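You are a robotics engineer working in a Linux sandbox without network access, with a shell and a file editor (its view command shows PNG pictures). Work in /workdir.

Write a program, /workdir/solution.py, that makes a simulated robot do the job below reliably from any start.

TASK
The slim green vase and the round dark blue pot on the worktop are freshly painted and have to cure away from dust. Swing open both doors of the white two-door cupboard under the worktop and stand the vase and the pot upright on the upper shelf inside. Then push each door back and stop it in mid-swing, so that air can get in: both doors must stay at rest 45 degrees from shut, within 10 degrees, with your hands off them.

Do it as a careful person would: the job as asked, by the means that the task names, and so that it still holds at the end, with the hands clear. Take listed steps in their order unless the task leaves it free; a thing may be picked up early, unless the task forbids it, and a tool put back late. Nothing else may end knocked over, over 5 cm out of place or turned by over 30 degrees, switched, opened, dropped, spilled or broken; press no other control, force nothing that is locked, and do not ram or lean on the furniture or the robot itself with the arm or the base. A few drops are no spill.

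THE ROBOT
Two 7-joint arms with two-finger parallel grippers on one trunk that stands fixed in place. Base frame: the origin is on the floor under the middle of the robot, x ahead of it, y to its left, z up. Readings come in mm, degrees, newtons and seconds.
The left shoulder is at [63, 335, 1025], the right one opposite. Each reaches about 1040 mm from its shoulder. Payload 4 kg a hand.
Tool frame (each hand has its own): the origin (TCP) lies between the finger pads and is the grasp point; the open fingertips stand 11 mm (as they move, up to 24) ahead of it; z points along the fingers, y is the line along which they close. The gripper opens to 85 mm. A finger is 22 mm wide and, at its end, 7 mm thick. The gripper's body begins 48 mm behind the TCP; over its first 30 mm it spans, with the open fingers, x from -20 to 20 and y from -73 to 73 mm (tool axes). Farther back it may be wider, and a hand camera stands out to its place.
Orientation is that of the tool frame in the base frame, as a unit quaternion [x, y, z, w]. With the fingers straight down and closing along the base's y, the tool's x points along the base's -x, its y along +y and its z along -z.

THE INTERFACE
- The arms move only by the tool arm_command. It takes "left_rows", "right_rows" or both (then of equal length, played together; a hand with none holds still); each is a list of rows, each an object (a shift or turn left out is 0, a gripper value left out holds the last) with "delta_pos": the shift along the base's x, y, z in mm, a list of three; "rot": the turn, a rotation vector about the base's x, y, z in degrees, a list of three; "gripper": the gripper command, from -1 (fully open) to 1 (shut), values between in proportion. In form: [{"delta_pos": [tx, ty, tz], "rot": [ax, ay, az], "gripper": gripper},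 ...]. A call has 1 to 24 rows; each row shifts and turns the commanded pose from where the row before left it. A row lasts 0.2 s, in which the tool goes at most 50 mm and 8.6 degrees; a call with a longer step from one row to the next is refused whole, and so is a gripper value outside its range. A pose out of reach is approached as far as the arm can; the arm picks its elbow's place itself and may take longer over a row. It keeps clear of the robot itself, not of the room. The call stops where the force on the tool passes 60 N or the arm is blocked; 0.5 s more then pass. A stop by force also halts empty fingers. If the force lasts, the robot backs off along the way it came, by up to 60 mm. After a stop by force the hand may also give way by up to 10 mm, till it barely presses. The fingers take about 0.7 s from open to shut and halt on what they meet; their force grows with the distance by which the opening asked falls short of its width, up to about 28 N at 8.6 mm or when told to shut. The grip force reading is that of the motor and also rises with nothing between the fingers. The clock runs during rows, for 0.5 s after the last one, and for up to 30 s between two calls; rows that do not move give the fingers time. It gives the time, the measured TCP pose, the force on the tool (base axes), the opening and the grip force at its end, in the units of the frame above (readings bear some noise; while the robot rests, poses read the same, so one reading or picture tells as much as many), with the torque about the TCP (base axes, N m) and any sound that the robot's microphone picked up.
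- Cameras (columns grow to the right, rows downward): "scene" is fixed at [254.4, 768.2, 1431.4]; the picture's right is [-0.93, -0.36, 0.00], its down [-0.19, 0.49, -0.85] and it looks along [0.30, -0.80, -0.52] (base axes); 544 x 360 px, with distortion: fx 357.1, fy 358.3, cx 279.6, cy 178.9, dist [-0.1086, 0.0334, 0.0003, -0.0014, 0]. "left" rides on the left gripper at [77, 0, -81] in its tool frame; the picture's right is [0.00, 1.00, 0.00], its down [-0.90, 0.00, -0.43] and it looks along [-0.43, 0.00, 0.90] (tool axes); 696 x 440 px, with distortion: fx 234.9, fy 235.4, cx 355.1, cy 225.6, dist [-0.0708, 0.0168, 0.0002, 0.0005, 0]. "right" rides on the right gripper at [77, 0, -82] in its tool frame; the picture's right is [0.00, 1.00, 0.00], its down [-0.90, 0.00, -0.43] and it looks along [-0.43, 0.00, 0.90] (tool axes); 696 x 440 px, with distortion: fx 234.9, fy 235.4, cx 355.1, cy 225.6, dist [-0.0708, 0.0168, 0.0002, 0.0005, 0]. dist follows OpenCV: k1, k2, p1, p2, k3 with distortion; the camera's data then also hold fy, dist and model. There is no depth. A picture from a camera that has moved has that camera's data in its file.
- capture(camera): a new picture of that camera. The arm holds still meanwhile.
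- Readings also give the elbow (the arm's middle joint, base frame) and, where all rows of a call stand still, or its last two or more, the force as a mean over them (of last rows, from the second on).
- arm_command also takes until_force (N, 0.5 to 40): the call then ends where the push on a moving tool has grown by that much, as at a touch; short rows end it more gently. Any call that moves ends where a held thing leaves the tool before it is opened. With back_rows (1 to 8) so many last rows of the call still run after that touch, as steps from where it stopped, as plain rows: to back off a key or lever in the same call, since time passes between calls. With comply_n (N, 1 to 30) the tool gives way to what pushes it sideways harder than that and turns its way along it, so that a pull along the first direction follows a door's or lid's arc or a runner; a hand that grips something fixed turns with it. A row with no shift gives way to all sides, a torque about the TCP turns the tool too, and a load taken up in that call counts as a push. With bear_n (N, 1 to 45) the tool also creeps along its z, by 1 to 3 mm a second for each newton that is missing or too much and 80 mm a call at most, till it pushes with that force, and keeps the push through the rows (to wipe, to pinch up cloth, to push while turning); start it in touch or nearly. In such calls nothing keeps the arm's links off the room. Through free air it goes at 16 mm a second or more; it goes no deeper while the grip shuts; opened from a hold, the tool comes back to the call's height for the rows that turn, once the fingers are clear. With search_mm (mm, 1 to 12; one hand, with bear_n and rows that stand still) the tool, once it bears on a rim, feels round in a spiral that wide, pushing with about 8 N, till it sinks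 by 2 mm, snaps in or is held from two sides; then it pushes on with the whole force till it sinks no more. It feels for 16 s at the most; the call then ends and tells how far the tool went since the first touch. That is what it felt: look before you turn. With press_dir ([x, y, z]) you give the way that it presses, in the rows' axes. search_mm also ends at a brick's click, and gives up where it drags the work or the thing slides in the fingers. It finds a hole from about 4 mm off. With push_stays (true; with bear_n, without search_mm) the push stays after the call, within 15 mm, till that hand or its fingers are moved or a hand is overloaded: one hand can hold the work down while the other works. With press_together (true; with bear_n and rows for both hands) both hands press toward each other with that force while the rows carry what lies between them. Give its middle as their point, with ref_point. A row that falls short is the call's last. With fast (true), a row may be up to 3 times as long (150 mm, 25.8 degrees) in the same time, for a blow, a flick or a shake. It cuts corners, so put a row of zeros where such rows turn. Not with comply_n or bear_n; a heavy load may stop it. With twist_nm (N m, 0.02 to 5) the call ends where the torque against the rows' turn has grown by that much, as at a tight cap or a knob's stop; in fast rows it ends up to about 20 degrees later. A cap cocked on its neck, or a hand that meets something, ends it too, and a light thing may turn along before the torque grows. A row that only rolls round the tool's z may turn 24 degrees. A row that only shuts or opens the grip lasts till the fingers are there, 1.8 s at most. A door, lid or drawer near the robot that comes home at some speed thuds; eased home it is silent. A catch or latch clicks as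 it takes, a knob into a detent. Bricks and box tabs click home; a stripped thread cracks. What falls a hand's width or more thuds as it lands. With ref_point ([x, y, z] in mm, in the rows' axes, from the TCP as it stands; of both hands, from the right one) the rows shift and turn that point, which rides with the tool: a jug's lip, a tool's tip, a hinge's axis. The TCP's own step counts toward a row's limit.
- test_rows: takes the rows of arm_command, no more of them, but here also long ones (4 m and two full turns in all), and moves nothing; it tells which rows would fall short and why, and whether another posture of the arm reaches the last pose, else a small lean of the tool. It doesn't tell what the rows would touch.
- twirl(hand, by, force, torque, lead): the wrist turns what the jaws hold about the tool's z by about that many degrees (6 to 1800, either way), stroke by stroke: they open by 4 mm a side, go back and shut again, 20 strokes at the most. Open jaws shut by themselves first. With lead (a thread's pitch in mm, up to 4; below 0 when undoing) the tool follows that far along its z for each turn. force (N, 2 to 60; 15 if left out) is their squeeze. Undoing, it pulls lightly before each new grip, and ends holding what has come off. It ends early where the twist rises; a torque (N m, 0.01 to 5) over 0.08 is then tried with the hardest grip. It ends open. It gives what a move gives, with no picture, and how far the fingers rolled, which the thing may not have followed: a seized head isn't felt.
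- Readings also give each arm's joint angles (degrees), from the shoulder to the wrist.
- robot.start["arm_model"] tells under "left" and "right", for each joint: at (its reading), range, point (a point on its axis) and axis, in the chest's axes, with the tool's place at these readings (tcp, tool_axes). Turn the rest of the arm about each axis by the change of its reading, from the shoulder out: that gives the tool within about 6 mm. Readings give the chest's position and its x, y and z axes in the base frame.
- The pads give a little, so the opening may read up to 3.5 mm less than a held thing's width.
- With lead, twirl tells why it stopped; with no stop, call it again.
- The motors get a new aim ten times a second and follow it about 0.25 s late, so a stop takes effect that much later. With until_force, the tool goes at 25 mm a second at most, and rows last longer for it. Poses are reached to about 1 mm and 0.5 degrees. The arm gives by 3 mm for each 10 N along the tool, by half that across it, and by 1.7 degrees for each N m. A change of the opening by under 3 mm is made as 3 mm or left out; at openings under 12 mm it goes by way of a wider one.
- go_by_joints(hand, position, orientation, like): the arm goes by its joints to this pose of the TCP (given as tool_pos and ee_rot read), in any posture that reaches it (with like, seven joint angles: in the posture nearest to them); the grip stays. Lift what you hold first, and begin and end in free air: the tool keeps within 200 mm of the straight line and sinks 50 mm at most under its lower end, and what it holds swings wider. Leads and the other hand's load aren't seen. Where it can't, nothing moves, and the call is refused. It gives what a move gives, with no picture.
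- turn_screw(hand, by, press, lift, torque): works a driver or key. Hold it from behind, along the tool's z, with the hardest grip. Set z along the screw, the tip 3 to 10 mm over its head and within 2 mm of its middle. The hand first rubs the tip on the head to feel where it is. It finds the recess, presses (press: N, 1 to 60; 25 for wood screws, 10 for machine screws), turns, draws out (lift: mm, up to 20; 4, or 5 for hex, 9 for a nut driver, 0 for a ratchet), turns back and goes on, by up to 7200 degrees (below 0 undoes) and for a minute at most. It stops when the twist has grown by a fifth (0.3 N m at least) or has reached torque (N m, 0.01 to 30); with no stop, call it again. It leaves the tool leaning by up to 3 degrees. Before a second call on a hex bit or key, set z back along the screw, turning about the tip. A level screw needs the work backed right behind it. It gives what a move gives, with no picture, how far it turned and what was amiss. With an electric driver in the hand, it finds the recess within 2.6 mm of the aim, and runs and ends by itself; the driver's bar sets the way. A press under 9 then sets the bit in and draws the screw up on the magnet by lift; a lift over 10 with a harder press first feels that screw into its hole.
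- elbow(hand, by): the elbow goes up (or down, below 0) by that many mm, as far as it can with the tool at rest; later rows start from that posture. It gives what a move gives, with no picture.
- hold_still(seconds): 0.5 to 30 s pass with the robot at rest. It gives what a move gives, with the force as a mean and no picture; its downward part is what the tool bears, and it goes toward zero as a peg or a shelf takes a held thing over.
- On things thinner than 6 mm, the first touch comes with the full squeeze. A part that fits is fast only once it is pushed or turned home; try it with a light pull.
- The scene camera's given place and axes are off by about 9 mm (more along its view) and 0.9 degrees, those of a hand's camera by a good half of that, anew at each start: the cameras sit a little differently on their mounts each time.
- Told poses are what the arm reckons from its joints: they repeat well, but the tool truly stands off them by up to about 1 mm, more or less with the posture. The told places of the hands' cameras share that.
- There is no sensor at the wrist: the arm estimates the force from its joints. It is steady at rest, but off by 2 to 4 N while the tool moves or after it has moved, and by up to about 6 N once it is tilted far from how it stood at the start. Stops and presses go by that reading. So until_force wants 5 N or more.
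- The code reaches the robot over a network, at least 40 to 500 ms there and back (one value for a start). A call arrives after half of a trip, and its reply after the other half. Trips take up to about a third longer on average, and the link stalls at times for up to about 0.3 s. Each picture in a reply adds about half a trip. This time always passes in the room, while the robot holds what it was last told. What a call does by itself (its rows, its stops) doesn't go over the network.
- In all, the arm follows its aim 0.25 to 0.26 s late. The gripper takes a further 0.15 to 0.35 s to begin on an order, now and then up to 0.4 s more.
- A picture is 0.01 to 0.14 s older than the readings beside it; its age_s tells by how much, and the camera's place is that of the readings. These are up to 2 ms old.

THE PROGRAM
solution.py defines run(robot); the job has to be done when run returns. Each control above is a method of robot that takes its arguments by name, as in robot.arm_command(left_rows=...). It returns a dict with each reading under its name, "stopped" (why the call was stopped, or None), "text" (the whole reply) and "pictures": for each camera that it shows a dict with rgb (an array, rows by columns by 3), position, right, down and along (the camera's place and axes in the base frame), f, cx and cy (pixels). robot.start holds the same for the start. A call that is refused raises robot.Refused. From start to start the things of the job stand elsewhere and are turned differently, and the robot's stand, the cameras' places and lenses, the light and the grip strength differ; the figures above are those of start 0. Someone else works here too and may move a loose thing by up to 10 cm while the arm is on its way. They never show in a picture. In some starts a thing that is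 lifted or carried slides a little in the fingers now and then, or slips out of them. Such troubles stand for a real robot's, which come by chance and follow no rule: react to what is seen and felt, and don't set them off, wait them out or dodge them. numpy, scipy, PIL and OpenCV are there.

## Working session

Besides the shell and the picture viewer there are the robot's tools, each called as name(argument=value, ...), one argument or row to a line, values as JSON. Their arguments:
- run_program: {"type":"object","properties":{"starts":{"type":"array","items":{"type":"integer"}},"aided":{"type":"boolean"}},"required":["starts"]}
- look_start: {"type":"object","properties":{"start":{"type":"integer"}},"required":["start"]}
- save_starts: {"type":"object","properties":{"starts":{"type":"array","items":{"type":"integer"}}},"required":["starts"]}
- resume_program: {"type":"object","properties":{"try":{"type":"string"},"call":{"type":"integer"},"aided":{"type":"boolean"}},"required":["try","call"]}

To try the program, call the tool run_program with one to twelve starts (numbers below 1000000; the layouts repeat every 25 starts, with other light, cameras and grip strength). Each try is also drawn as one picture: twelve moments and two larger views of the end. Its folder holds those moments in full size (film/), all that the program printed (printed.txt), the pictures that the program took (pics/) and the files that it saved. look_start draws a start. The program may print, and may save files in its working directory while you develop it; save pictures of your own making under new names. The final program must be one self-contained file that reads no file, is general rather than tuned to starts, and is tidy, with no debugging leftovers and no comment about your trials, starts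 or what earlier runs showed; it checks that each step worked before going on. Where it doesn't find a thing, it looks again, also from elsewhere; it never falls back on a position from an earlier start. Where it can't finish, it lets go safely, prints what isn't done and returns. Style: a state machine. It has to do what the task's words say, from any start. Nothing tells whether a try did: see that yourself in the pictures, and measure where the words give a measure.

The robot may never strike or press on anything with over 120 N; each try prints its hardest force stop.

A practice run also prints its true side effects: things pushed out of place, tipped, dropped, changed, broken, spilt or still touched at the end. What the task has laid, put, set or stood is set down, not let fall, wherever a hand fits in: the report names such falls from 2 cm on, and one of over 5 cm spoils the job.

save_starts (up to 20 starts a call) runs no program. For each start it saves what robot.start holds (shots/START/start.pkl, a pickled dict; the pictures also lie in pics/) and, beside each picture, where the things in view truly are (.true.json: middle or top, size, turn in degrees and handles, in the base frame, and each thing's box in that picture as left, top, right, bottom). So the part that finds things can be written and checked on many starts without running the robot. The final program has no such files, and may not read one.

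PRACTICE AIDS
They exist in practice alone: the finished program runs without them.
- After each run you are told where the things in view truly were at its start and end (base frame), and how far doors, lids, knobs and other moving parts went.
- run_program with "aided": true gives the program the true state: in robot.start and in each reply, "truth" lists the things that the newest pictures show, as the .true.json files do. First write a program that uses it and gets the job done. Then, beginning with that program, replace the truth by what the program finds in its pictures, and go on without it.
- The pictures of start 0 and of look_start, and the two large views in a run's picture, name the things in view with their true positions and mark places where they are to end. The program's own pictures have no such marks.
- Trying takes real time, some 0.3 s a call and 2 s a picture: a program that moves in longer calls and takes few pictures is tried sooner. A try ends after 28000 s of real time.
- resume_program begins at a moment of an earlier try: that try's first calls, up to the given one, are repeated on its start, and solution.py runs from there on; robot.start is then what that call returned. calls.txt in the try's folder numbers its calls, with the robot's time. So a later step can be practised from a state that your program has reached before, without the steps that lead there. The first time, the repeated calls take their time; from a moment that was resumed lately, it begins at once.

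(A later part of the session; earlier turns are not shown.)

```bash
cd /workdir && cat src/30_ways.py src/40_vision.py src/50_moves.py src/60_job.py
```

```text
# ---------------------------------------------------------------- ways of doing each move

HANDLE_OPENING, FORK_OPENING, FORK_DEPTH = 44.0, 27.0, 9.0
LOW_LIFT, SHELF_LIFT = 30.0, 22.0
GRIPPER = ("hand", "fingers")


def looking_way(target, distance):
    """Points the hand's camera at a target, so that the target shows above the fingers."""
    def way(yaw, dip, reach):
        sight = columns(*(heading(yaw) * np.cos(np.radians(dip))[:, None]).T, -np.sin(np.radians(dip)))
        pose = columns(*(target - reach[:, None] * sight).T, yaw, dip - 15)
        pose[:, :3] -= tool_axes(pose) @ [77.0, 0.0, -81.0]
        return [Leg("look", pose[:, None])], np.abs(reach - distance) / 500
    return way


def handle_way(cupboard, door, start):
    """Takes a door's handle, pulls the door ajar and draws back."""
    def way(slant, pitch, twist):
        angles = np.linspace(start, AJAR, 9)
        bar = cupboard.door_point(door, angles, HANDLE_ALONG, -HANDLE_OUT, HANDLE_Z)
        yaw = cupboard.door_yaw(door, angles) + slant[:, None] + twist[:, None] * np.linspace(0, 1, 9)
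        arc = shifted(columns(*bar.T, yaw, pitch[:, None]), back=5)
        ready = shifted(arc[:, 0], back=125)
        touch = {door + " door": ("fingers",), door + " handle": GRIPPER}
        legs = [Leg("ready", ready[:, None]),
                Leg("reach", between(ready, arc[:, 0], 4), HANDLE_OPENING, touch=touch),
                Leg("pull", arc[:, 1:], 12, door=(door, angles[1:]), touch=touch),
                Leg("leave", between(arc[:, -1], shifted(arc[:, -1], back=70, up=15), 3), HANDLE_OPENING,
                    door=(door, [AJAR] * 3), touch=touch)]
        return legs, np.abs(slant) / 250 + np.abs(twist) / 120 + np.abs(pitch - 22) / 200
    return way


def fork_way(cupboard, door, start, end, facing):
    """Sets the open fingers astride a door's top edge, pushes the door round and lifts off."""
    def way(along_first, along_last, pitch_first, pitch_last):
        steps = int(abs(end - start) / 5) + 2
        share = np.linspace(0, 1, steps)
        angles = start + share * (end - start)
        along = along_first[:, None] + share * (along_last - along_first)[:, None]
        pitch = pitch_first[:, None] + share * (pitch_last - pitch_first)[:, None]
        edge = cupboard.door_point(door, angles, along, DOOR_THICK / 2, DOOR_TOP - FORK_DEPTH)
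        arc = columns(*np.moveaxis(edge, -1, 0), cupboard.door_yaw(door, angles) + 90 * facing, pitch)
        ready = shifted(arc[:, 0], up=110)
        touch = {door + " door": ("fingers",)}
        legs = [Leg("ready", ready[:, None]),
                Leg("reach", between(ready, arc[:, 0], 3), touch=touch),
                Leg("push", arc[:, 1:], FORK_OPENING, door=(door, angles[1:]), touch=touch),
                Leg("leave", between(arc[:, -1], shifted(arc[:, -1], up=110), 3), door=(door, [end] * 3), touch=touch)]
        slide = np.abs(along_last - along_first) / 400 + np.abs(pitch_last - pitch_first) / 200
        return legs, slide + (800 - along_first - along_last) / 1500
    return way


def grip_offset(kind, aside, pitch):
    """A gripped thing's foot in the tool's frame."""
    pitch = np.radians(pitch)
    return np.array([-kind.grip_height * np.cos(pitch), aside * kind.grip_aside,
                     kind.grip_short + kind.grip_height * np.sin(pitch)])


def grip_pose(kind, foot, aside, yaw, pitch):
    """The tool's pose that grips a thing standing at foot, with its axis to the given side of the tool."""
    pose = columns(foot[..., 0], foot[..., 1], foot[..., 2] + kind.grip_height, yaw, pitch)
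    pose[..., :3] -= aside * kind.grip_aside * tool_axes(pose)[..., 1]
    return shifted(pose, back=kind.grip_short)


def clear_of(kind, grip, distance):
    """The pose from which the fingers go straight to a grip, and to which they return from it."""
    return shifted(grip, back=0.8 * distance, up=(0.35 if kind.grip_aside else 0.3) * distance)


def carry_legs(cupboard, kind, aside, grip, lift, out_u, out_share, shelf_u, shelf_v, shelf_slant):
    """From a grip on the worktop, out past its edge, down, in over the shelf and away again."""
    pitch = grip[:, 4]
    load = (kind, grip_offset(kind, aside, pitch.mean()))
    start_v = cupboard.from_base(grip[:, :3] + aside * kind.grip_aside * tool_axes(grip)[..., 1])[:, 1]
    shelf_yaw = cupboard.yaw + shelf_slant
    out_v = start_v + out_share * (shelf_v - start_v)

    def holding(u, v, z, yaw):
        return grip_pose(kind, cupboard.to_base(columns(u, v, z)), aside, yaw, pitch)

    raised = shifted(grip, up=lift)
    out = holding(out_u, out_v, TOP_Z + lift, grip[:, 3] + 0.5 * (shelf_yaw - grip[:, 3]))
    down = holding(out_u, (out_v + shelf_v) / 2, SHELF_Z + SHELF_LIFT, shelf_yaw)
    inside = holding(shelf_u, shelf_v, SHELF_Z + SHELF_LIFT, shelf_yaw)
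    placed = shifted(inside, up=-SHELF_LIFT)
    free = shifted(placed, back=60 if kind.grip_aside else 50)
    away = shifted(free, up=10)
    away[:, :2] -= 120 * heading(shelf_yaw)
    carrying = dict(opening=np.mean(kind.held_width), load=load, over_worktop=True)
    own = {kind.name: GRIPPER + ("load",)}
    return [Leg("lift", between(grip, raised, 2), touch={**own, "worktop": ("load",), "clutter": ("load",)}, **carrying),
            Leg("out", between(raised, out, 10), touch=own, **carrying),
            Leg("down", between(out, down, 9), touch=own, **carrying),
            Leg("in", between(down, inside, 7), touch=own, **carrying),
            Leg("set", between(inside, placed, 1), touch={"shelf": ("load",)}, **carrying),
            Leg("free", between(placed, free, 2), kind.opening),
            Leg("away", between(free, away, 3), kind.opening)]


def carry_bounds(kind):
    return {"lift": (LOW_LIFT, 170), "out_u": (-260, TOP_FRONT - kind.radius - 35), "out_share": (0, 1.3),
            "shelf_u": (SHELF_FRONT + kind.radius + 25, SHELF_FRONT + 125),
            "shelf_v": (-290, 290), "shelf_slant": (-50, 50)}


def carry_cost(lift, shelf_u, shelf_slant, **_):
    return (lift - LOW_LIFT) / 500 + np.abs(shelf_slant) / 400 + np.abs(shelf_u - SHELF_FRONT - 100) / 300


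def fetch_way(cupboard, kind, foot, aside):
    """Grips a thing on the worktop and takes it to the shelf."""
    def way(slant, pitch, **carry):
        grip = grip_pose(kind, foot, aside, cupboard.yaw + slant, pitch)
        ready = clear_of(kind, grip, 140)
        legs = [Leg("ready", ready[:, None], over_worktop=True),
                Leg("reach", between(ready, grip, 4), kind.opening, touch={kind.name: GRIPPER}, over_worktop=True)]
        cost = carry_cost(**carry) + np.abs(slant) / 600 + np.abs(pitch - np.mean(kind.pitches)) / 150
        return legs + carry_legs(cupboard, kind, aside, grip, **carry), cost
    return way


def carry_way(cupboard, kind, aside, grip):
    """Takes a gripped thing to the shelf."""
    def way(**carry):
        return carry_legs(cupboard, kind, aside, np.tile(grip, (len(carry["lift"]), 1)), **carry), carry_cost(**carry)
    return way


class Picture:
    def __init__(self, data, camera):
        self.data, self.camera = data, camera


# ---------------------------------------------------------------- moving the real arms

class Body:
    """Sends planned moves to the robot and checks that they were made."""

    def __init__(self, robot):
        self.robot = robot
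        self.arms = {hand: Arm(robot.start, hand) for hand in HANDS}
        self.room = Room(self.arms)
        self.planner = Planner(self.room)
        self.note(robot.start)

    def note(self, reply):
        self.readings = reply
        self.room.postures = {hand: np.array(reply[hand + "_joint angles"]) for hand in HANDS}
        return reply

    def tcp(self, hand):
        return np.array(self.readings[hand + "_tool_pos"])

    def axes(self, hand):
        return Rotation.from_quat(self.readings[hand + "_ee_rot"]).as_matrix()

    def width(self, hand):
        return self.readings[hand + "_gripper_width"]

    def picture(self, camera):
        return Picture(self.robot.capture(camera=camera)["pictures"][camera], camera)

    def play(self, hand, rows, **options):
        for first in range(0, len(rows), 24):
            if self.note(self.robot.arm_command(**{hand + "_rows": rows[first:first + 24]}, **options))["stopped"]:
                break
        return self.readings["stopped"]

    def rows(self, hand, poses, pace):
        """Rows from the present pose through the given ones, easing in and out."""
        poses = np.atleast_2d(poses)
        places = np.vstack([self.tcp(hand), poses[:, :3]])
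        turns = Rotation.from_matrix(np.concatenate([self.axes(hand)[None], tool_axes(poses)]))
        lengths = np.maximum(np.linalg.norm(np.diff(places, axis=0), axis=1) / pace,
                             np.degrees((turns[1:] * turns[:-1].inv()).magnitude()) / min(6.0, pace / 5))
        marks = np.concatenate([[0], np.cumsum(lengths + 1e-6)])
        count = int(np.ceil(marks[-1])) + 2
        weights = np.minimum(1, np.minimum(np.arange(1, count + 1), np.arange(count, 0, -1)) / 2)
        times = np.concatenate([[0], np.cumsum(weights)]) / weights.sum() * marks[-1]
        times = times.clip(0, marks[-1])
        shifts = np.diff([np.interp(times, marks, values) for values in places.T], axis=1).T
        attitudes = Slerp(marks, turns)(times)
        twists = (attitudes[1:] * attitudes[:-1].inv()).as_rotvec(degrees=True)
        return [{"delta_pos": shift.tolist(), "rot": twist.tolist()} for shift, twist in zip(shifts, twists)]

    def follow(self, hand, poses, pace=30.0):
        """Leads the tool through poses, at up to pace mm a row."""
        stopped = self.play(hand, self.rows(hand, poses, pace))
        missed = np.linalg.norm(self.tcp(hand) - np.atleast_2d(poses)[-1, :3])
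        if stopped or missed > 8:
            raise Setback(f"the {hand} hand ended {missed:.0f} mm from its goal ({stopped or 'no stop'})")

    def feel(self, hand, pose, force, pace=4.0):
        """Moves slowly towards a pose until it touches something. Tells whether it did."""
        return bool(self.play(hand, self.rows(hand, pose, pace), until_force=force))

    def set_opening(self, hand, opening, **options):
        self.play(hand, [{"gripper": float(1 - 2 * opening / FULL_OPENING)}], **options)
        return self.width(hand)

    def travel(self, hand, goal, over_worktop=False):
        """Takes an empty hand to a posture, in stretches short enough to stay on the planned route."""
        arm = self.arms[hand]
        for attempt in range(4):
            leg = Leg("travel", opening=self.width(hand), over_worktop=over_worktop)
            try:
                for via in self.planner.route(hand, goal, leg, direct=attempt == 0):
                    start = self.room.postures[hand]
                    pieces = int(np.abs(via - start).max() / 45) + 1
                    for q in np.linspace(start, via, pieces + 1)[1:]:
                        tcp, axes, _, _ = arm.forward(q[None])
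                        reply = self.note(self.robot.go_by_joints(
                            hand=hand, position=tcp[0].tolist(), like=q.tolist(),
                            orientation=Rotation.from_matrix(axes[0]).as_quat().tolist()))
                        if reply["stopped"]:
                            raise Setback(f"the {hand} arm was stopped: {reply['stopped']}")
                        if np.abs(self.room.postures[hand] - q).max() > 20:
                            raise self.robot.Refused("another posture was taken")
                return
            except self.robot.Refused:
                continue
        raise Setback(f"the {hand} arm does not get to its posture")

    def park(self, hand):
        """Folds an arm up on its own side, out of the other's way."""
        arm, random = self.arms[hand], self.planner.random
        q = random.uniform([-70, -35, -15, 85, -15, 30, -20], [70, 5, 15, 120, 15, 75, 20], (400, 7))
        margin = self.room.margin(hand, q, Leg("park"))
        tcp = arm.forward(q)[0]
        merit = np.minimum(margin, 1.5) + np.minimum(SIDE[hand] * tcp[:, 1], 560) / 400 - tcp[:, 0] / 600
        self.travel(hand, q[merit.argmax()])

    def begin(self, plan, over_worktop=False):
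        self.travel(plan.hand, plan.posture, over_worktop)


class Job:
    def __init__(self, robot):
        self.body = Body(robot)
        self.room, self.planner = self.body.room, self.body.planner
        self.robot = robot

    def others_first(self, door):
        return (door, HANDS[door == "left"])

    def look(self, hand, target, distance, yaws, dips=(40, 70)):
        way = looking_way(np.array(target), distance)
        plan = self.planner.best("a view", [(hand, way, {"yaw": yaws, "dip": dips, "reach": (0.8 * distance, 1.25 * distance)})])
        self.body.begin(plan)
        return self.body.picture(hand)

    def widest(self, door):
        angles = np.arange(60, WIDE_OPEN + 0.1, 0.5)
        corners = [self.room.cupboard.door_point(door, angles, along, inward, 720)
                   for along, inward in ((DOOR_WIDTH, 0), (DOOR_WIDTH, DOOR_THICK), (HANDLE_ALONG, -HANDLE_OUT - 6))]
        free = np.logical_and.accumulate(box_distance(np.array(corners), *PLATE).min(0) > 10)
        return angles[max(free.sum() - 1, 0)]

    def fork(self, door, end):
        body, room = self.body, self.room
        bounds = {"along_first": (200, 420), "along_last": (200, 420), "pitch_first": (40, 112), "pitch_last": (40, 112)}
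        for end in ((end, end - 6, end - 12) if end > 90 else (end,)):
            try:
                plan = self.planner.best("push", [(hand, fork_way(room.cupboard, door, room.doors[door], end, facing), bounds)
                                                  for hand in self.others_first(door) for facing in (1, -1)])
            except Setback:
                continue
            if plan.margin > 0.6:
                break
        hand = plan.hand
        self.clear_for(hand)
        body.set_opening(hand, 85)
        body.begin(plan)
        body.picture(hand)
        body.follow(hand, plan.legs["reach"], 20)
        body.set_opening(hand, FORK_OPENING)
        body.follow(hand, plan.legs["push"], 20)
        room.doors[door] = end
        body.set_opening(hand, 85)
        body.follow(hand, plan.legs["leave"])
        body.picture(hand)
        body.park(hand)

    def clear_for(self, hand):
        pass

    def run(self):
        body, room = self.body, self.room
        room.cupboard = cup = self.robot.true_cupboard()
        for hand in HANDS:
            self.look(hand, cup.to_base([20, SIDE[hand] * 40, 840]), 560, (cup.yaw - SIDE[hand] * 20 - 25, cup.yaw - SIDE[hand] * 20 + 25), (48, 64))
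            body.park(hand)
        body.picture("scene")
        for door in HANDS:
            bounds = {"slant": (-45, 45), "pitch": (8, 36), "twist": (-25, 25)}
            plan = self.planner.best("handle", [(hand, handle_way(cup, door, 0), bounds) for hand in self.others_first(door)])
            hand = plan.hand
            body.begin(plan)
            body.picture(hand)
            body.set_opening(hand, HANDLE_OPENING)
            body.follow(hand, plan.legs["reach"], 20)
            body.picture(hand)
            body.set_opening(hand, 0, comply_n=5)
            body.follow(hand, plan.legs["pull"], 15)
            room.doors[door] = AJAR
            body.set_opening(hand, HANDLE_OPENING)
            body.follow(hand, plan.legs["leave"], 20)
            body.picture(hand)
            if hand != door:
                body.park(hand)
            self.fork(door, self.widest(door))
        for kind in (VASE, POT):
            for attempt in range(4):
                body.picture("scene")
                for k in (VASE, POT):
                    room.things[k] = self.robot.true_thing(k)
                foot = room.things[kind]
                bounds = {"slant": (-70, 70), "pitch": kind.pitches, **carry_bounds(kind)}
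                options = [(hand, fetch_way(cup, kind, foot, aside), bounds)
                           for hand in (HANDS if foot[1] > 0 else HANDS[::-1])
                           for aside in ((SIDE[hand], -SIDE[hand]) if kind.grip_aside else (0,))]
                plan = self.planner.best("fetch", options)
                hand = plan.hand
                grip = plan.legs["reach"][-1]
                aside = np.sign(tool_axes(grip)[:, 1] @ (foot - grip[:3])) if kind.grip_aside else 0
                body.set_opening(hand, kind.opening)
                body.begin(plan, True)
                moved = False
                for k in (None, 1, 3):
                    if k:
                        body.follow(hand, plan.legs["reach"][k], 15)
                    body.picture(hand)
                    if np.linalg.norm(self.robot.true_thing(kind) - foot) > 5:
                        print("MOVED", kind.name, k, foot, self.robot.true_thing(kind))
                        moved = True
                        break
                if moved:
                    body.follow(hand, plan.legs["ready"])
                    room.things[kind] = self.robot.true_thing(kind)
                    body.follow(hand, shifted(plan.legs["ready"][0], back=60, up=60))
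                    body.park(hand)
                    continue
                body.set_opening(hand, 0)
                del room.things[kind]
                lost = False
                for name in ("lift", "out", "down", "in"):
                    body.follow(hand, plan.legs[name], 15 if name == "lift" else 25)
                    body.picture(hand)
                    if not kind.held_width[0] < body.width(hand) < kind.held_width[1]:
                        print("LOST", kind.name, name)
                        lost = True
                        break
                if lost:
                    if name != "lift":
                        return
                    body.follow(hand, shifted(plan.legs["lift"][-1], back=100, up=80))
                    body.picture(hand)
                    body.park(hand)
                    continue
                body.feel(hand, shifted(plan.legs["set"][-1], up=-10), 6)
                body.picture(hand)
                body.set_opening(hand, kind.opening)
                body.follow(hand, plan.legs["free"], 15)
                body.follow(hand, plan.legs["away"])
                body.picture(hand)
                room.things[kind] = self.robot.true_thing(kind)
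                body.park(hand)
                break
        for door in HANDS:
            self.fork(door, AIRING)
        self.robot.hold_still(seconds=10)
        for camera in ("left", "right", "scene"):
            body.picture(camera)


def run(robot):
    Job(robot).run()
```

```bash
cd /workdir && cat dev/wrap.py dev/build.py dev/cam.py dev/mont.py; ls runs | tail -40
```

```text
# ================= dev wrapper
import pickle as _pk, time as _time, os as _os
np.set_printoptions(precision=1, suppress=True, linewidth=220)
_run = run
import builtins as _bi
_log = None if _os.environ.get('FAKE') else open('log.txt', 'w')
def print(*a, **k):
    if _log is None: return _bi.print(*a, **k)
    _bi.print(*a, file=_log, flush=True)
    t = ' '.join(map(str, a))
    if not t.startswith(('  ', 'PLAN', 'ROUTE', 'cpu', 'STATE', 'SEE')): _bi.print(t[:200])
class _Robot:
    def __init__(s, r):
        s.r = r; s.start = r.start; s.Refused = r.Refused; s.truth = {}; s.n = 0; s.shots = []; s.last = r.start; s.state = ''
        s.eat(r.start)
        for cam, p in r.start.get('pictures', {}).items(): s.keep(cam, p)
    def eat(s, rep):
        for t in rep.get('truth', []) or []: s.truth[t['name']] = t
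    def keep(s, cam, p):
        if 'rgb' in p:
            s.shots.append(dict(n=s.n, cam=cam, pic=dict(p), truth=dict(s.truth), state=s.state, readings={k: v for k, v in s.last.items() if k not in ('pictures', 'text', 'truth', 'arm_model')}))
    def __getattr__(s, name):
        def call(**kw):
            try:
                rep = getattr(s.r, name)(**kw)
            except s.Refused as e:
                print('  REFUSED', name, e); raise
            s.n += 1; s.eat(rep)
            if name == 'capture':
                s.keep(kw['camera'], rep['pictures'][kw['camera']])
                seen = {t['name']: t for t in rep.get('truth', []) or []}
                print(f"  {s.n} pic#{len(s.shots)-1} {kw['camera']}", *[f"{n.split()[0 if 'door' in n else -1]}:{t['now'] if 'door' in n else (t['centre'], t['tilt'])}" for n, t in seen.items() if any(w in n for w in ('door', 'vase', 'pot'))])
            elif name != 'test_rows':
                s.last = rep
                h = kw.get('hand') or ('left' if 'left_rows' in kw else 'right')
                extra = f"dq {np.abs(np.array(rep[h+'_joint angles'])-kw['like']).max():.0f}" if 'like' in kw else ''
                snd = [l for l in rep.get('text', '').split('\n') if any(w in l for w in ('sound', 'heard', 'short', 'microphone'))]
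                print(f"  {s.n} t{rep['time']:.0f} {name[:5]} {h[0]} {np.array(rep[h+'_tool_pos'])} F{np.array(rep[h+'_contact_force'])} w{rep[h+'_gripper_width']} q{np.round(rep[h+'_joint angles']).astype(int)} {extra}", ('STOP ' + rep['stopped'][:110]) if rep['stopped'] else '', *snd)
            return rep
        return call
    def true_cupboard(s):
        L = np.array(s.truth['left paint cupboard door']['pivot'][:2]); R = np.array(s.truth['right paint cupboard door']['pivot'][:2])
        return Cupboard(*(L + R) / 2, np.degrees(np.arctan2(-(L - R)[0], (L - R)[1])))
    def true_thing(s, kind):
        t = next(t for n, t in s.truth.items() if n.endswith(kind.name))
        return np.array(t['centre']) - [0, 0, kind.height / 2]
def _explain(self, p, options):
    room = self.room; arm = room.arms[p.hand]
    for hand, way, bounds in options:
        if hand != p.hand or list(bounds) != list(p.choice): continue
        legs, _ = way(**{k: np.array([v]) for k, v in p.choice.items()})
        if all(np.allclose(l.poses[0], p.legs[l.name]) for l in legs): break
    q = p.posture[None]; worst = []
    for leg in legs:
        for k in range(leg.poses.shape[1]):
            q1, ok = arm.inverse(leg.poses[:, k], q, 3); dq = np.abs(q1 - q).max(); q = q1
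            c = [((30 - dq) / 14, 'jump'), (arm.slack(q)[0] / 16, 'limit'), (room.margin(p.hand, q, leg, k)[0] + .011, 'self')]
            for part, (cs, rs) in arm.body(q, leg.opening, leg.load).items():
                for solid, d in room.distances(p.hand, cs, leg, k):
                    if part not in (("upper",) if solid == "own base" else leg.touch.get(solid, ())):
                        c.append(((d - rs).min() / room.WANTED[part], f'{part}{(d-rs).argmin()}/{solid}'))
            m = min(c); worst.append((round(float(m[0]), 2), f'{leg.name}{k}:{m[1]}'))
    return ' '.join(f'{b}={a}' for a, b in sorted(worst)[:3] if a < .9)
_best = Planner.best
def _b(self, what, options, **kw):
    t = _time.process_time(); p = _best(self, what, options, **kw)
    print(f"PLAN {what} {p.hand} margin {p.margin:.2f} merit {p.merit:.2f} {_time.process_time()-t:.1f}s", {k: round(v, 1 if abs(v) < 2 else None) for k, v in ((k, float(v)) for k, v in p.choice.items())}, np.round(p.posture).astype(int), _explain(self, p, options))
    return p
Planner.best = _b
_route = Planner.route
def _r(self, hand, goal, leg, **kw):
    t = _time.process_time(); r = _route(self, hand, goal, leg, **kw)
    if len(r) > 1: print(f"ROUTE {hand} {len(r)} {_time.process_time()-t:.1f}s")
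    return r
Planner.route = _r
def run(robot):
    r = _Robot(robot); t = _time.process_time()
    try:
        _run(r)
    finally:
        print('cpu', round(_time.process_time() - t))
        if r.shots and not _os.environ.get('FAKE'):
            for sh in r.shots: sh['pic']['rgb'] = cv2.imencode('.png', sh['pic']['rgb'])[1]
            _pk.dump(dict(shots=r.shots, arm_model=robot.start['arm_model']), open('shots.pkl', 'wb'))
import sys,glob,py_compile
s=''.join(open(f).read() for f in sorted(glob.glob('/workdir/src/*.py')))
if 'dev' in sys.argv: s+=open('/workdir/dev/wrap.py').read()
open('/workdir/solution.py','w').write(s); compile(s,'solution.py','exec')
import numpy as np, json, cv2, pickle
from PIL import Image
np.set_printoptions(precision=1,suppress=True,linewidth=200)
def load(f):
    p=json.load(open(f+'.json')); p['rgb']=np.array(Image.open(f+'.png').convert('RGB')); return p
def K(p): return np.array([[p['f'],0,p['cx']],[0,p['fy'],p['cy']],[0,0,1.]])
def RR(p): return np.array([p['right'],p['down'],p['along']])
def ray(p,uv):
    uv=np.array(uv,float).reshape(-1,1,2)
    n=cv2.undistortPointsIter(uv,K(p),np.array(p['dist'],float),None,None,(3,50,1e-9)).reshape(-1,2)
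    d=np.c_[n,np.ones(len(n))]@RR(p); return d/np.linalg.norm(d,axis=1)[:,None]
def onplane(p,uv,ax,val):
    d=ray(p,uv);o=np.array(p['position']); return o+d*((val-o[ax])/d[:,ax])[:,None]
def proj(p,X):
    c=(np.array(X,float).reshape(-1,3)-p['position'])@RR(p).T
    return cv2.projectPoints(c,np.zeros(3),np.zeros(3),K(p),np.array(p['dist'],float))[0].reshape(-1,2)
def tri(obs):
    A=np.zeros((3,3));b=np.zeros(3)
    for p,uv in obs:
        d=ray(p,uv)[0];M=np.eye(3)-np.outer(d,d);A+=M;b+=M@np.array(p['position'])
    return np.linalg.solve(A,b)
import sys
from PIL import Image
out=sys.argv[1];cols=int(sys.argv[2]);sc=float(sys.argv[3]);ims=[Image.open(f) for f in sys.argv[4:]]
ims=[i.resize((int(i.width*sc),int(i.height*sc)),Image.LANCZOS) for i in ims]
w=max(i.width for i in ims);h=max(i.height for i in ims)
M=Image.new('RGB',(w*cols,h*((len(ims)+cols-1)//cols)))
for k,i in enumerate(ims): M.paste(i,((k%cols)*w,(k//cols)*h))
M.save(out)
002_start1
004_start4
005_start4
006_start4
007_start4
008_start4
009_start4
010_start0
010_start23
010_start8
011_start1
011_start10
011_start11
011_start12
011_start13
011_start14
011_start2
011_start3
011_start5
011_start6
011_start7
011_start9
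```

```bash
cd /workdir && tail -25 runs/011_start12/log.txt | cut -c1-260; echo ------; cut -c1-230 runs/011_start13/log.txt | grep -v "^ *$" | head -150
```

```text
  34 t77 go_by l [511.1 212.4 927.7] F[-0.4 -0.2  0.9] w85.2 q[-12  34 -38  90  18  64 -87] dq 1 
  35 pic#9 left left:31.9 right:0.0 vase:([719.0, -244.0, 945.0], 0) pot:([800.0, 79.0, 920.0], 0)
  36 t79 arm_c l [510.8 212.7 818.1] F[-0.5  0.9  2. ] w85.2 q[-10  43 -33  98  23  47 -91]  
  37 t81 arm_c l [510.9 212.7 818.3] F[-0.4  1.   2.2] w27.2 q[-10  43 -33  98  23  47 -91]  
  38 t87 arm_c l [331.5 557.6 817.6] F[-0.6  0.7  0.8] w27.2 q[-73  40 -50 118  46  47  -1]  
  39 t88 arm_c l [332.2 558.2 817.7] F[0.6 1.9 2.2] w85.2 q[-73  40 -50 118  46  47  -1]  
  40 t90 arm_c l [331.9 556.8 928.3] F[-0.8  0.3  0.8] w85.2 q[-82  30 -63 110  32  64  11]  
  41 pic#10 left left:96.7 right:0.0 vase:([719.0, -244.0, 945.0], 0) pot:([800.0, 79.0, 920.0], 0)
  42 t93 go_by l [202.7 591.7 973.6] F[-3.2 -1.5  0.2] w85.2 q[-72  11 -32 113  23  68  16] dq 3 
  43 t95 go_by l [ 103.6  565.5 1034. ] F[-0.3 -0.7  0.7] w85.2 q[-65  -6  -4 117  15  74  19] dq 2 
PLAN handle right margin 1.00 merit 0.77 1.4s {'slant': 40, 'pitch': 23, 'twist': 0.7} [  7  70 -15 127  20 -77  20] 
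ROUTE right 2 0.2s
  44 t99 go_by r [ 193.5 -676.1  899.5] F[ 1.5  0.1 -0.1] w85.2 q[-50  17   9 120  18  40  12] dq 1 
  45 t101 go_by r [ 341.7 -587.6  800.3] F[-0.7 -1.4 -0.1] w85.2 q[-33  29   5 129  24  13  11] dq 1 
  46 t104 go_by r [ 565.9 -334.7  736. ] F[-0.9 -1.6  0.5] w85.2 q[-13  50  -5 128  21 -32  16] dq 1 
  47 t108 go_by r [568.5 -44.6 759.3] F[ 0.1 -1.5 -3.1] w85.2 q[  7  70 -15 127  20 -76  20] dq 0 
  48 pic#11 right left:96.7 right:0.0 vase:([719.0, -244.0, 945.0], 0) pot:([800.0, 79.0, 920.0], 0)
  49 t110 arm_c r [568.5 -45.  759.8] F[-0.4 -1.5 -3.2] w44.0 q[  7  70 -15 127  20 -76  20]  
  50 t112 arm_c r [656.4  30.1 711.5] F[-0.1 -1.8 -3.1] w44.0 q[ 12  76 -16 103  17 -60  16]  
  51 pic#12 right left:96.7 right:0.0 vase:([719.0, -244.0, 945.0], 0) pot:([800.0, 79.0, 920.0], 0)
  52 t114 arm_c r [654.1  33.3 711.6] F[-0.1  0.7 -1.1] w11.6 q[ 12  76 -17 104  18 -60  16]  
  53 t118 arm_c r [448.8 -50.2 712.2] F[-3.1  6.7 -3.7] w11.6 q[ -3  76  -4 123  67 -70  20]  
  54 t121 arm_c r [448.7 -50.1 712.2] F[ 1.3 -0.3 -3.2] w44.0 q[ -3  76  -4 123  67 -70  20]  
  55 t123 arm_c r [ 438.  -120.5  754.4] F[ 0.6 -0.8 -4.2] w44.0 q[-11  69   2 128  78 -71  20]  
cpu 6
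------
PLAN a view left margin 1.00 merit 0.94 0.3s {'yaw': 1.5, 'dip': 64, 'reach': 558} [ -7  -7 -32  92  17  58 -32] 
  1 t3 go_by l [ 419.9  229.9 1184.7] F[ 0.5 -0.6 -0.1] w85.1 q[  3   4 -17  78   4  91 123] dq 5 
  2 t6 go_by l [ 441.8  226.2 1190. ] F[1.8 0.2 0.5] w85.1 q[  5   1 -16  82   8  83  84] dq 8 
  3 t8 go_by l [ 461.4  220.1 1199.5] F[ 1.2  0.3 -2.6] w85.1 q[  6  -2 -18  85  12  75  45] dq 10 
  4 t11 go_by l [ 478.8  210.2 1213.5] F[-0.3  0.2 -2.2] w85.1 q[ -3  -4 -27  88  14  66   7] dq 2 
  5 t14 go_by l [ 491.8  196.2 1229.9] F[0.4 0.9 0. ] w85.1 q[ -6  -6 -31  91  17  58 -32] dq 1 
  6 pic#3 left left:0.0 right:0.0 vase:([873.0, 355.0, 945.0], 0) pot:([713.0, 267.0, 920.0], 0)
  7 t16 go_by l [ 481.4  577.4 1196.3] F[-0.4 -0.1 -1.9] w85.1 q[-26  -2  -1  93  10  52 -14] dq 8 
  8 t19 go_by l [ 176.7  841.1 1162.9] F[ 1.8  1.4 -0.5] w85.1 q[-64   3  13  94   3  45   3] dq 1 
PLAN a view right margin 1.00 merit 0.96 0.2s {'yaw': 65, 'dip': 51, 'reach': 560} [ -2  26   5  73 -57  71  87] 
  9 t22 go_by r [ 480.8  -55.5 1152. ] F[-0.1 -2.8 -2.4] w85.1 q[ 17  19   1  70 -28  85 114] dq 2 
  10 t24 go_by r [ 658.7 -152.9 1167.1] F[-1.  -0.6 -1.4] w85.1 q[ -3  26   5  73 -57  71  87] dq 1 
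  11 pic#4 right left:0.0 right:0.0 vase:([873.0, 355.0, 945.0], 0) pot:([713.0, 267.0, 920.0], 0)
  12 t27 go_by r [ 507.3 -616.2 1129. ] F[ 1.   0.3 -1.8] w85.1 q[-36   8  10  94 -28  50  44] dq 1 
  13 t30 go_by r [ 115.1 -785.1 1148. ] F[ 0.5 -0.6 -0.6] w85.1 q[-67 -10  15 114   2  31   1] dq 2 
  14 pic#5 scene left:0.0 right:0.0 vase:([873.0, 355.0, 945.0], 0) pot:([713.0, 267.0, 920.0], 0)
PLAN handle left margin 1.00 merit 0.90 1.9s {'slant': 0.6, 'pitch': 23, 'twist': -0.1} [ 39  76 -24  73 -91 -91  31] 
ROUTE left 2 0.2s
  15 t36 go_by l [ 682.   505.3 1247.8] F[-0.8  1.6  0.8] w85.1 q[-28   8 -12  98 -17   5  -2] dq 5 
  16 t38 go_by l [ 638.9   14.9 1312. ] F[-2.   2.6  3.8] w85.1 q[ 10  12 -34 103 -47 -36   3] dq 3 
  17 t41 go_by l [ 736.2   27.  1048.1] F[-1.8  2.3  2.2] w85.1 q[ 25  44 -28  88 -69 -63  17] dq 1 
  18 t43 go_by l [612.4  82.  761.8] F[-1.4  0.6 -1.4] w85.1 q[ 40  76 -23  74 -92 -90  31] dq 1 
  19 pic#6 left left:0.0 right:0.0 vase:([873.0, 355.0, 945.0], 0) pot:([713.0, 267.0, 920.0], 0)
  20 t44 arm_c l [612.3  81.9 761.8] F[-1.4  0.7 -1.3] w44.6 q[ 40  76 -23  74 -92 -90  31]  
  21 t48 arm_c l [693.6 162.8 711.7] F[-0.4  1.1 -1.7] w44.6 q[ 31  81 -18  71 -84 -80  32]  
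  22 pic#7 left left:0.0 right:0.0 vase:([873.0, 355.0, 945.0], 0) pot:([713.0, 267.0, 920.0], 0)
  23 t49 arm_c l [693.2 163.  711.8] F[-2.1  2.8 -0.5] w10.9 q[ 31  81 -18  71 -84 -80  32]  
  24 t53 arm_c l [487.4  75.9 712.1] F[-1.2  0.7 -1.8] w10.9 q[ 49  77 -20 115 -68 -89  -3]  
  25 t54 arm_c l [487.6  75.8 712.4] F[-0.4  0.  -1.5] w44.9 q[ 49  77 -20 115 -68 -89  -3]  
  26 t56 arm_c l [423.9  61.8 754.8] F[ 1.   1.4 -0.5] w44.9 q[ 55  72 -26 120 -78 -93  -5]  
  27 pic#8 left left:32.0 right:0.0 vase:([873.0, 355.0, 945.0], 0) pot:([713.0, 267.0, 920.0], 0)
PLAN push left margin 0.96 merit 0.88 1.4s {'along_first': 386, 'along_last': 387, 'pitch_first': 62, 'pitch_last': 59} [  27   53  -23   56 -147  -99   30] 
  28 t59 arm_c l [424.3  61.9 754.7] F[ 0.9  1.7 -0.8] w84.8 q[ 55  72 -26 120 -78 -93  -5]  
ROUTE left 2 0.2s
  29 t62 go_by l [389.6  96.7 813. ] F[-1.5  0.8 -2.3] w84.8 q[  51   57  -26  102 -118  -85    4] dq 1 
  30 t64 go_by l [456.   96.1 859. ] F[ 1.5 -0.5 -2.5] w84.8 q[  39   55  -25   79 -132  -92   17] dq 0 
  31 t66 go_by l [533.8 104.1 928.5] F[-0.8 -0.6 -1.2] w84.8 q[  26   53  -26   56 -146 -100   29] dq 2 
  32 pic#9 left left:32.0 right:0.0 vase:([873.0, 355.0, 945.0], 0) pot:([713.0, 267.0, 920.0], 0)
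  33 t68 arm_c l [534.  104.  817.2] F[ 1.9 -0.8 -0.1] w84.8 q[  25   60  -25   62 -143  -88   24]  
  34 t70 arm_c l [534.  103.9 817.5] F[ 1.7 -0.7 -0.1] w27.1 q[  25   60  -25   62 -143  -88   24]  
  35 t74 arm_c l [235.6 148.5 818. ] F[ 1.4 -0.3 -1.6] w27.1 q[  48   38  -36  128 -130  -59    0]  
  36 t76 arm_c l [235.8 148.3 818.1] F[ 1.2 -0.4 -1.5] w85.1 q[  47   38  -36  128 -130  -59    0]  
  37 t77 arm_c l [234.3 148.7 928.1] F[ 1.1  0.3 -1.2] w85.1 q[  40   22  -44  121 -145  -73   18]  
  38 pic#10 left left:78.7 right:0.0 vase:([873.0, 355.0, 945.0], 0) pot:([713.0, 267.0, 920.0], 0)
ROUTE left 2 0.2s
  39 t80 go_by l [ 477.7  101.6 1018.5] F[ 0.2  0.8 -1.7] w85.1 q[  19    9  -30  123 -107  -35   11] dq 1 
  40 t83 go_by l [ 525.8  182.5 1109.4] F[-0.5  3.2  1.2] w85.1 q[ -4  -5 -18 126 -67   5   2] dq 3 
  41 t86 go_by l [ 382.8  338.2 1061.1] F[ 0.8  1.2 -1.4] w85.1 q[-22 -19  -1 129 -29  43  -5] dq 0 
  42 t88 go_by l [ 128.4  555.6 1016. ] F[ 2.4 -1.2 -2.7] w85.1 q[-61  -8  15 119  -2  69  -4] dq 1 
PLAN handle right margin 1.00 merit 0.94 1.5s {'slant': -0.7, 'pitch': 22, 'twist': -0.1} [ 10  69 -14 104  26 -55   9] 
  43 t94 go_by r [ 650.9 -638.2  973.7] F[ 0.6 -1.  -0.7] w85.1 q[-28  30   1 108  16 -12   4] dq 1 
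  44 t96 go_by r [674.7  16.8 758.9] F[ 1.2 -3.  -3.2] w85.1 q[ 10  69 -14 104  26 -55   8] dq 1 
  45 pic#11 right left:78.7 right:0.0 vase:([873.0, 355.0, 945.0], 0) pot:([713.0, 267.0, 920.0], 0)
  46 t99 arm_c r [675.1  16.5 758.9] F[ 0.2 -2.5 -1.2] w44.6 q[ 10  69 -14 104  26 -55   8]  
  47 t102 arm_c r [759.1  98.4 711.7] F[ 0.6 -3.3 -1.5] w44.6 q[ 16  80 -15  77  26 -40   3]  
  48 pic#12 right left:78.7 right:0.0 vase:([873.0, 355.0, 945.0], 0) pot:([713.0, 267.0, 920.0], 0)
  49 t103 arm_c r [758.2  98.1 711.5] F[ 0.2 -2.  -2.3] w10.9 q[ 16  80 -15  77  26 -40   3]  
  50 t107 arm_c r [ 670.3 -107.9  711.8] F[-3.6 -0.1 -1.3] w10.9 q[-10  78  -7  77  98 -62 -28]  
  51 t109 arm_c r [ 670.4 -108.   711.9] F[-0.4 -1.3 -2.6] w44.6 q[-10  78  -7  76  98 -62 -28]  
  52 t111 arm_c r [ 657.5 -172.2  753. ] F[ 1.6  0.1 -3.8] w44.6 q[-16  73  -4  81 102 -67 -28]  
  53 pic#13 right left:78.7 right:32.3 vase:([873.0, 355.0, 945.0], 0) pot:([713.0, 267.0, 920.0], 0)
PLAN push right margin 0.79 merit 0.73 2.2s {'along_first': 420, 'along_last': 420, 'pitch_first': 45, 'pitch_last': 44} [  30   41  -17   90 -105  -47   73] push0:hand9/right door=0.79 push10:hand9/right door=0.79 push11:hand9/ri
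  54 t115 arm_c r [ 657.5 -171.7  752.7] F[ 1.5  0.2 -3.7] w84.8 q[-15  73  -4  81 102 -67 -28]  
ROUTE right 2 0.4s
  55 t118 go_by r [ 799.3 -222.6  813.3] F[ 0.1 -2.6 -0.3] w84.8 q[-14  68  -7  86  65 -54  -8] dq 2 
  56 t120 go_by r [ 853.  -323.9  835.3] F[ 0.5 -1.3 -0.7] w84.8 q[-10  62  -5  91  28 -43  10] dq 0 
  57 t123 go_by r [ 818.2 -401.1  813.1] F[ 1.1 -2.  -0.4] w84.8 q[ -8  57  -6  95 -10 -32  28] dq 1 
  58 t125 go_by r [ 830.4 -296.2  891.6] F[-0.2 -1.  -1.7] w84.8 q[  6  52  -7  94 -41 -36  41] dq 3 
  59 t128 go_by r [ 779.9 -181.4  927.3] F[ 0.4 -0.4 -1. ] w84.8 q[ 19  46 -10  92 -75 -41  58] dq 3 
  60 t130 go_by r [666.  -53.  927.4] F[-0.4 -0.8 -1.1] w84.8 q[  29   41  -17   90 -104  -47   73] dq 1 
  61 pic#14 right left:78.7 right:32.3 vase:([873.0, 355.0, 945.0], 0) pot:([713.0, 267.0, 920.0], 0)
  62 t132 arm_c r [666.3 -54.2 818. ] F[ 1.2 -1.8  0.9] w84.8 q[ 33  52 -11  93 -91 -42  55]  
  63 t134 arm_c r [666.4 -54.1 818.5] F[ 1.4 -1.9  0.8] w26.7 q[ 33  52 -11  93 -91 -42  55]  
  64 t140 arm_c r [ 781.4 -458.9  818.3] F[ 1.  -0.6 -3.4] w26.7 q[-48  79 -65  57  24  48  65]  
  65 t141 arm_c r [ 802.  -477.   817.9] F[-0.6 -2.9 -3.5] w26.7 q[-44  83 -66  43  24  59  72]  
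  66 t142 arm_c r [ 802.1 -478.2  818. ] F[-1.5 -1.  -2.2] w84.8 q[-44  83 -66  42  24  59  72]  
  67 t144 arm_c r [ 800.8 -477.   928.2] F[ 0.4 -1.  -2.6] w84.8 q[-43  74 -67  39  20  67  68]  
  68 pic#15 right left:78.7 right:95.7 vase:([873.0, 355.0, 945.0], 0) pot:([713.0, 267.0, 920.0], 0)
  69 t147 go_by r [ 506.9 -683.1 1003.4] F[-0.5 -2.6 -1.2] w84.8 q[-53  34 -26  71  15  70  44] dq 1 
  70 t149 go_by r [  74.3 -658.9 1096.8] F[ 1.6 -4.1 -1.6] w84.8 q[-68  -5   9 104  11  72  19] dq 4 
  71 pic#16 scene left:78.7 right:95.7 vase:([873.0, 355.0, 945.0], 0) pot:([713.0, 267.0, 920.0], 0)
PLAN fetch left margin 0.88 merit 0.47 3.0s {'slant': -60, 'pitch': 20, 'lift': 122, 'out_u': -197, 'out_share': 1.1, 'shelf_u': 134, 'shelf_v': 105, 'shelf_slant': -16} [-52  42 -56 100  16 -11  22] in4:load0/shelf=0.88 in5:load0
  72 t153 arm_c l [ 128.3  555.5 1016.1] F[ 2.6 -0.4 -2. ] w85.1 q[-61  -8  15 119  -2  69  -4]  
  73 t156 go_by l [455.5 634.3 964.1] F[-0.1 -0.8 -2. ] w85.1 q[-54  17 -18 110   5  29  11] dq 3 
  74 t159 go_by l [ 765.6  382.3 1082. ] F[-1.4  1.8  0.3] w85.1 q[-51  42 -56 100  16 -10  22] dq 0 
  75 pic#17 left left:78.7 right:95.7 vase:([873.0, 355.0, 945.0], 0) pot:([713.0, 267.0, 920.0], 0)
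  76 t161 arm_c l [ 816.6  369.7 1041.8] F[-2.4  2.9  0.3] w85.1 q[-42  49 -50  94  15 -13  24]  
  77 pic#18 left left:78.7 right:95.7 vase:([873.0, 355.0, 945.0], 0) pot:([713.0, 267.0, 920.0], 0)
  78 t163 arm_c l [ 867.7  357.4 1000.9] F[-1.2  1.5  1.7] w85.1 q[-35  55 -45  85  16 -13  25]  
  79 pic#19 left left:78.7 right:95.7 vase:([873.0, 355.0, 945.0], 0) pot:([713.0, 267.0, 920.0], 0)
  80 t165 arm_c l [ 867.5  356.9 1001.3] F[-1.   1.2  1.1] w40.3 q[-35  55 -45  85  16 -13  25]  
  81 t168 arm_c l [ 867.8  356.5 1124.1] F[-0.7  2.1 -2.6] w40.3 q[-35  45 -48  77  13   2  21]  
  82 pic#20 left left:78.7 right:95.7 vase:([873.0, 354.0, 1068.0], 0) pot:([713.0, 267.0, 920.0], 0)
  83 t173 arm_c l [ 532.2   99.  1123.8] F[-1.   1.4 -2.3] w40.3 q[ 44  13 -13 119 -87 -60  53]  
  84 pic#21 left left:78.7 right:95.7 vase:([538.0, 99.0, 1068.0], 1) pot:([713.0, 267.0, 920.0], 0)
  85 t178 arm_c l [535.6  95.3 653.9] F[-1.7  2.4 -2.9] w40.3 q[ 53  84  -8  94 -83 -78   3]  
  86 pic#22 left left:78.7 right:95.7 vase:([541.0, 98.0, 598.0], 0) pot:([713.0, 267.0, 920.0], 0)
  87 t181 arm_c l [772.3 327.6 654. ] F[-0.6  2.9 -4.8] w40.3 q[ 24  84  10  86 -53 -56   2]  
  88 pic#23 left left:78.7 right:95.7 vase:([777.0, 330.0, 598.0], 1) pot:([713.0, 267.0, 920.0], 0)
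  89 t184 arm_c l [771.8 326.6 631.8] F[-0.1  1.4 -0.5] w40.3 q[ 24  88  10  82 -54 -57   3]  STOP stopped in row 9 (left hand): the force on the tool changed by as much as was asked; the commanded pose now li
  90 pic#24 left left:78.7 right:95.7 vase:([777.0, 329.0, 575.0], 0) pot:([713.0, 267.0, 920.0], 0)
  91 t186 arm_c l [770.9 326.4 631.9] F[-1.  -0.8  0.2] w85.1 q[ 23  87   9  83 -54 -57   2]  
  92 t187 arm_c l [730.1 304.6 648.5] F[0.5 1.6 0.4] w85.1 q[ 27  84   8  91 -55 -61  -1]  
  93 t189 arm_c l [624.7 247.1 659.9] F[-0.5  1.6 -0.3] w85.1 q[ 37  83   2 104 -63 -72  -7]  
  94 pic#25 left left:78.7 right:95.7 vase:([777.0, 328.0, 575.0], 0) pot:([713.0, 267.0, 920.0], 0)
ROUTE left 2 0.2s
  95 t193 go_by l [ 502.  -322.  1091.1] F[-0.5  1.7  2.9] w85.1 q[ 52  39 -20  91 -46 -40 -17] dq 0 
  96 t196 go_by l [ 771.2   91.8 1217.6] F[-1.   1.8  2.4] w85.1 q[ 13  23  -9  92 -25 -14  -9] dq 3 
  97 t199 go_by l [ 650.3  603.  1282.8] F[-3.3  2.9 -1.2] w85.1 q[-26   7   0  93  -8  11   6] dq 1 
  98 t202 go_by l [ 163.   833.4 1313.7] F[-1.8  1.2 -1. ] w85.1 q[-63 -10  11  94  10  36  18] dq 2 
  99 pic#26 scene left:78.7 right:95.7 vase:([777.0, 328.0, 575.0], 0) pot:([713.0, 267.0, 920.0], 0)
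PLAN fetch left margin 0.61 merit 0.32 10.1s {'slant': 8, 'pitch': 39, 'lift': 98, 'out_u': -213, 'out_share': 0.0, 'shelf_u': 126, 'shelf_v': -8, 'shelf_slant': -10} [ 60  59  75  53 -11  73 -65] in6:lower5/worktop=0.61 set0:lowe
  100 t215 arm_c l [ 162.  833. 1314.] F[-1.7  1.1 -1.2] w40.3 q[-63 -10  11  94  10  36  18]  
  101 t217 go_by l [ 424.   808.3 1189.7] F[-0.1 -0.3 -3.7] w40.3 q[-22  13  32  80   3  49 -10] dq 0 
  102 t220 go_by l [ 656.8  572.6 1111.1] F[ 0.6  2.6 -1.5] w40.3 q[ 18  36  52  66  -3  61 -38] dq 2 
  103 t223 go_by l [ 706.2  161.9 1078.9] F[ 0.6  2.  -1.1] w40.3 q[ 59  58  73  53  -9  74 -66] dq 2 
  104 pic#27 left left:78.7 right:95.7 vase:([777.0, 328.0, 575.0], 0) pot:([713.0, 267.0, 920.0], 0)
  105 t225 arm_c l [ 732.5  198.1 1019.4] F[-0.2 -1.7 -0.1] w40.3 q[ 57  61  71  60 -10  62 -66]  
  106 pic#28 left left:78.7 right:95.7 vase:([777.0, 328.0, 575.0], 0) pot:([713.0, 267.0, 920.0], 0)
  107 t227 arm_c l [758.8 231.6 960. ] F[-2.1  1.7 -1.4] w40.3 q[ 53  65  68  62 -12  55 -67]  
  108 pic#29 left left:78.7 right:95.7 vase:([777.0, 328.0, 575.0], 0) pot:([713.0, 267.0, 920.0], 0)
  109 t228 arm_c l [758.6 231.6 961.5] F[-0.8  2.3  1.5] w11.2 q[ 53  66  68  62 -12  55 -67]  
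  110 t231 arm_c l [ 759.6  230.6 1057.5] F[ 0.6 -0.9 -7.3] w11.2 q[ 50  60  71  52 -11  67 -62]  
  111 pic#30 left left:78.7 right:95.7 vase:([777.0, 328.0, 575.0], 0) pot:([715.0, 262.0, 1016.0], 0)
  112 t234 arm_c l [ 571.9   40.3 1058.2] F[ 1.  -0.3 -6. ] w11.2 q[ 85  56  77  70  -6  69 -72]  
  113 pic#31 left left:78.7 right:95.7 vase:([777.0, 328.0, 575.0], 0) pot:([533.0, 78.0, 1016.0], 1)
  114 t239 arm_c l [605.1  -6.  611.3] F[-1.7  0.3 -5.1] w11.2 q[ 80  97  60  66 -20  40 -92]  
  115 pic#32 left left:78.7 right:95.7 vase:([777.0, 328.0, 575.0], 0) pot:([572.0, 37.0, 570.0], 0)
  116 t244 arm_c l [884.  195.7 613.2] F[ 0.6 -1.2 -7.6] w11.2 q[ 35 102  63  28 -15  39 -79]  
  117 pic#33 left left:78.7 right:95.7 vase:([777.0, 328.0, 575.0], 0) pot:([851.0, 239.0, 572.0], 0)
  118 t246 arm_c l [884.3 194.6 591.5] F[ 0.9  1.2 -4.6] w11.2 q[ 33 104  64  23 -14  42 -81]  STOP stopped in row 10 (left hand): the force on the tool changed by as much as was asked; the commanded pose now l
  119 pic#34 left left:78.7 right:95.7 vase:([777.0, 328.0, 575.0], 0) pot:([851.0, 238.0, 551.0], 1)
  120 t248 arm_c l [883.7 196.5 590.4] F[-0.1  0.8 -1.4] w39.9 q[ 34 104  64  24 -14  40 -82]  
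  121 t250 arm_c l [845.1 168.7 628.1] F[-0.2  0.4 -1.8] w39.9 q[ 44  98  60  43 -15  34 -78]  
  122 t252 arm_c l [746.4 101.2 637.3] F[-0.3  0.4 -2.3] w39.9 q[ 60  94  59  61 -16  31 -82]  
  123 pic#35 left left:78.7 right:95.7 vase:([777.0, 328.0, 575.0], 0) pot:([852.0, 239.0, 550.0], 0)
ROUTE left 4 0.3s
  124 t255 go_by l [ 713.9 -168.2  797.2] F[ 1.4  0.4 -1.9] w39.9 q[ 48  65  21  56 -18  28 -69] dq 1 
  125 t258 go_by l [ 587.  -319.2 1303.7] F[1.2 1.4 5.4] w39.9 q[ 37  35 -17  52 -22  24 -54] dq 1 
  126 t259 go_by l [ 711.5  -16.2 1107.5] F[-0.9  1.3  2.6] w39.9 q[ 14  33 -13  66 -12  41 -39] dq 2 
  127 t262 go_by l [ 606.6  323.4 1134.1] F[ 1.3  0.6 -2.1] w39.9 q[ -9  12  -5  84 -11  57 -24] dq 4 
  128 t264 go_by l [ 355.9  485.7 1127.6] F[ 0.7 -0.1 -2.6] w39.9 q[-37  -8  -3 101  -7  72 -10] dq 2 
  129 t267 go_by l [ 165.5  549.9 1034.6] F[ 1.1  0.  -1.5] w39.9 q[-54  -8   9 116   1  71   7] dq 1 
PLAN push left margin 0.97 merit 0.79 1.1s {'along_first': 386, 'along_last': 365, 'pitch_first': 61, 'pitch_last': 59} [  44   19  -36  122 -147  -70   23] 
  130 t269 arm_c l [ 165.5  549.8 1034.6] F[ 1.2 -0.1 -1.8] w85.1 q[-54  -8   9 116   1  71   7]  
ROUTE left 2 0.2s
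  131 t272 go_by l [ 371.7  378.1 1151.8] F[-0.1  0.7 -0.7] w85.1 q[-34 -20  -9 110 -18  65   3] dq 1 
  132 t275 go_by l [ 546.6  145.6 1213.9] F[1.3 1.5 0.4] w85.1 q[ -8  -7 -18 114 -61  20  10] dq 0 
  133 t278 go_by l [ 514.3   58.  1086.5] F[-0.1  2.2  0.9] w85.1 q[  17    6  -28  118 -104  -25   16] dq 1 
  134 t281 go_by l [235.5 151.3 928.4] F[ 0.5 -0.6 -1.9] w85.1 q[  43   19  -37  122 -147  -70   23] dq 1 
```

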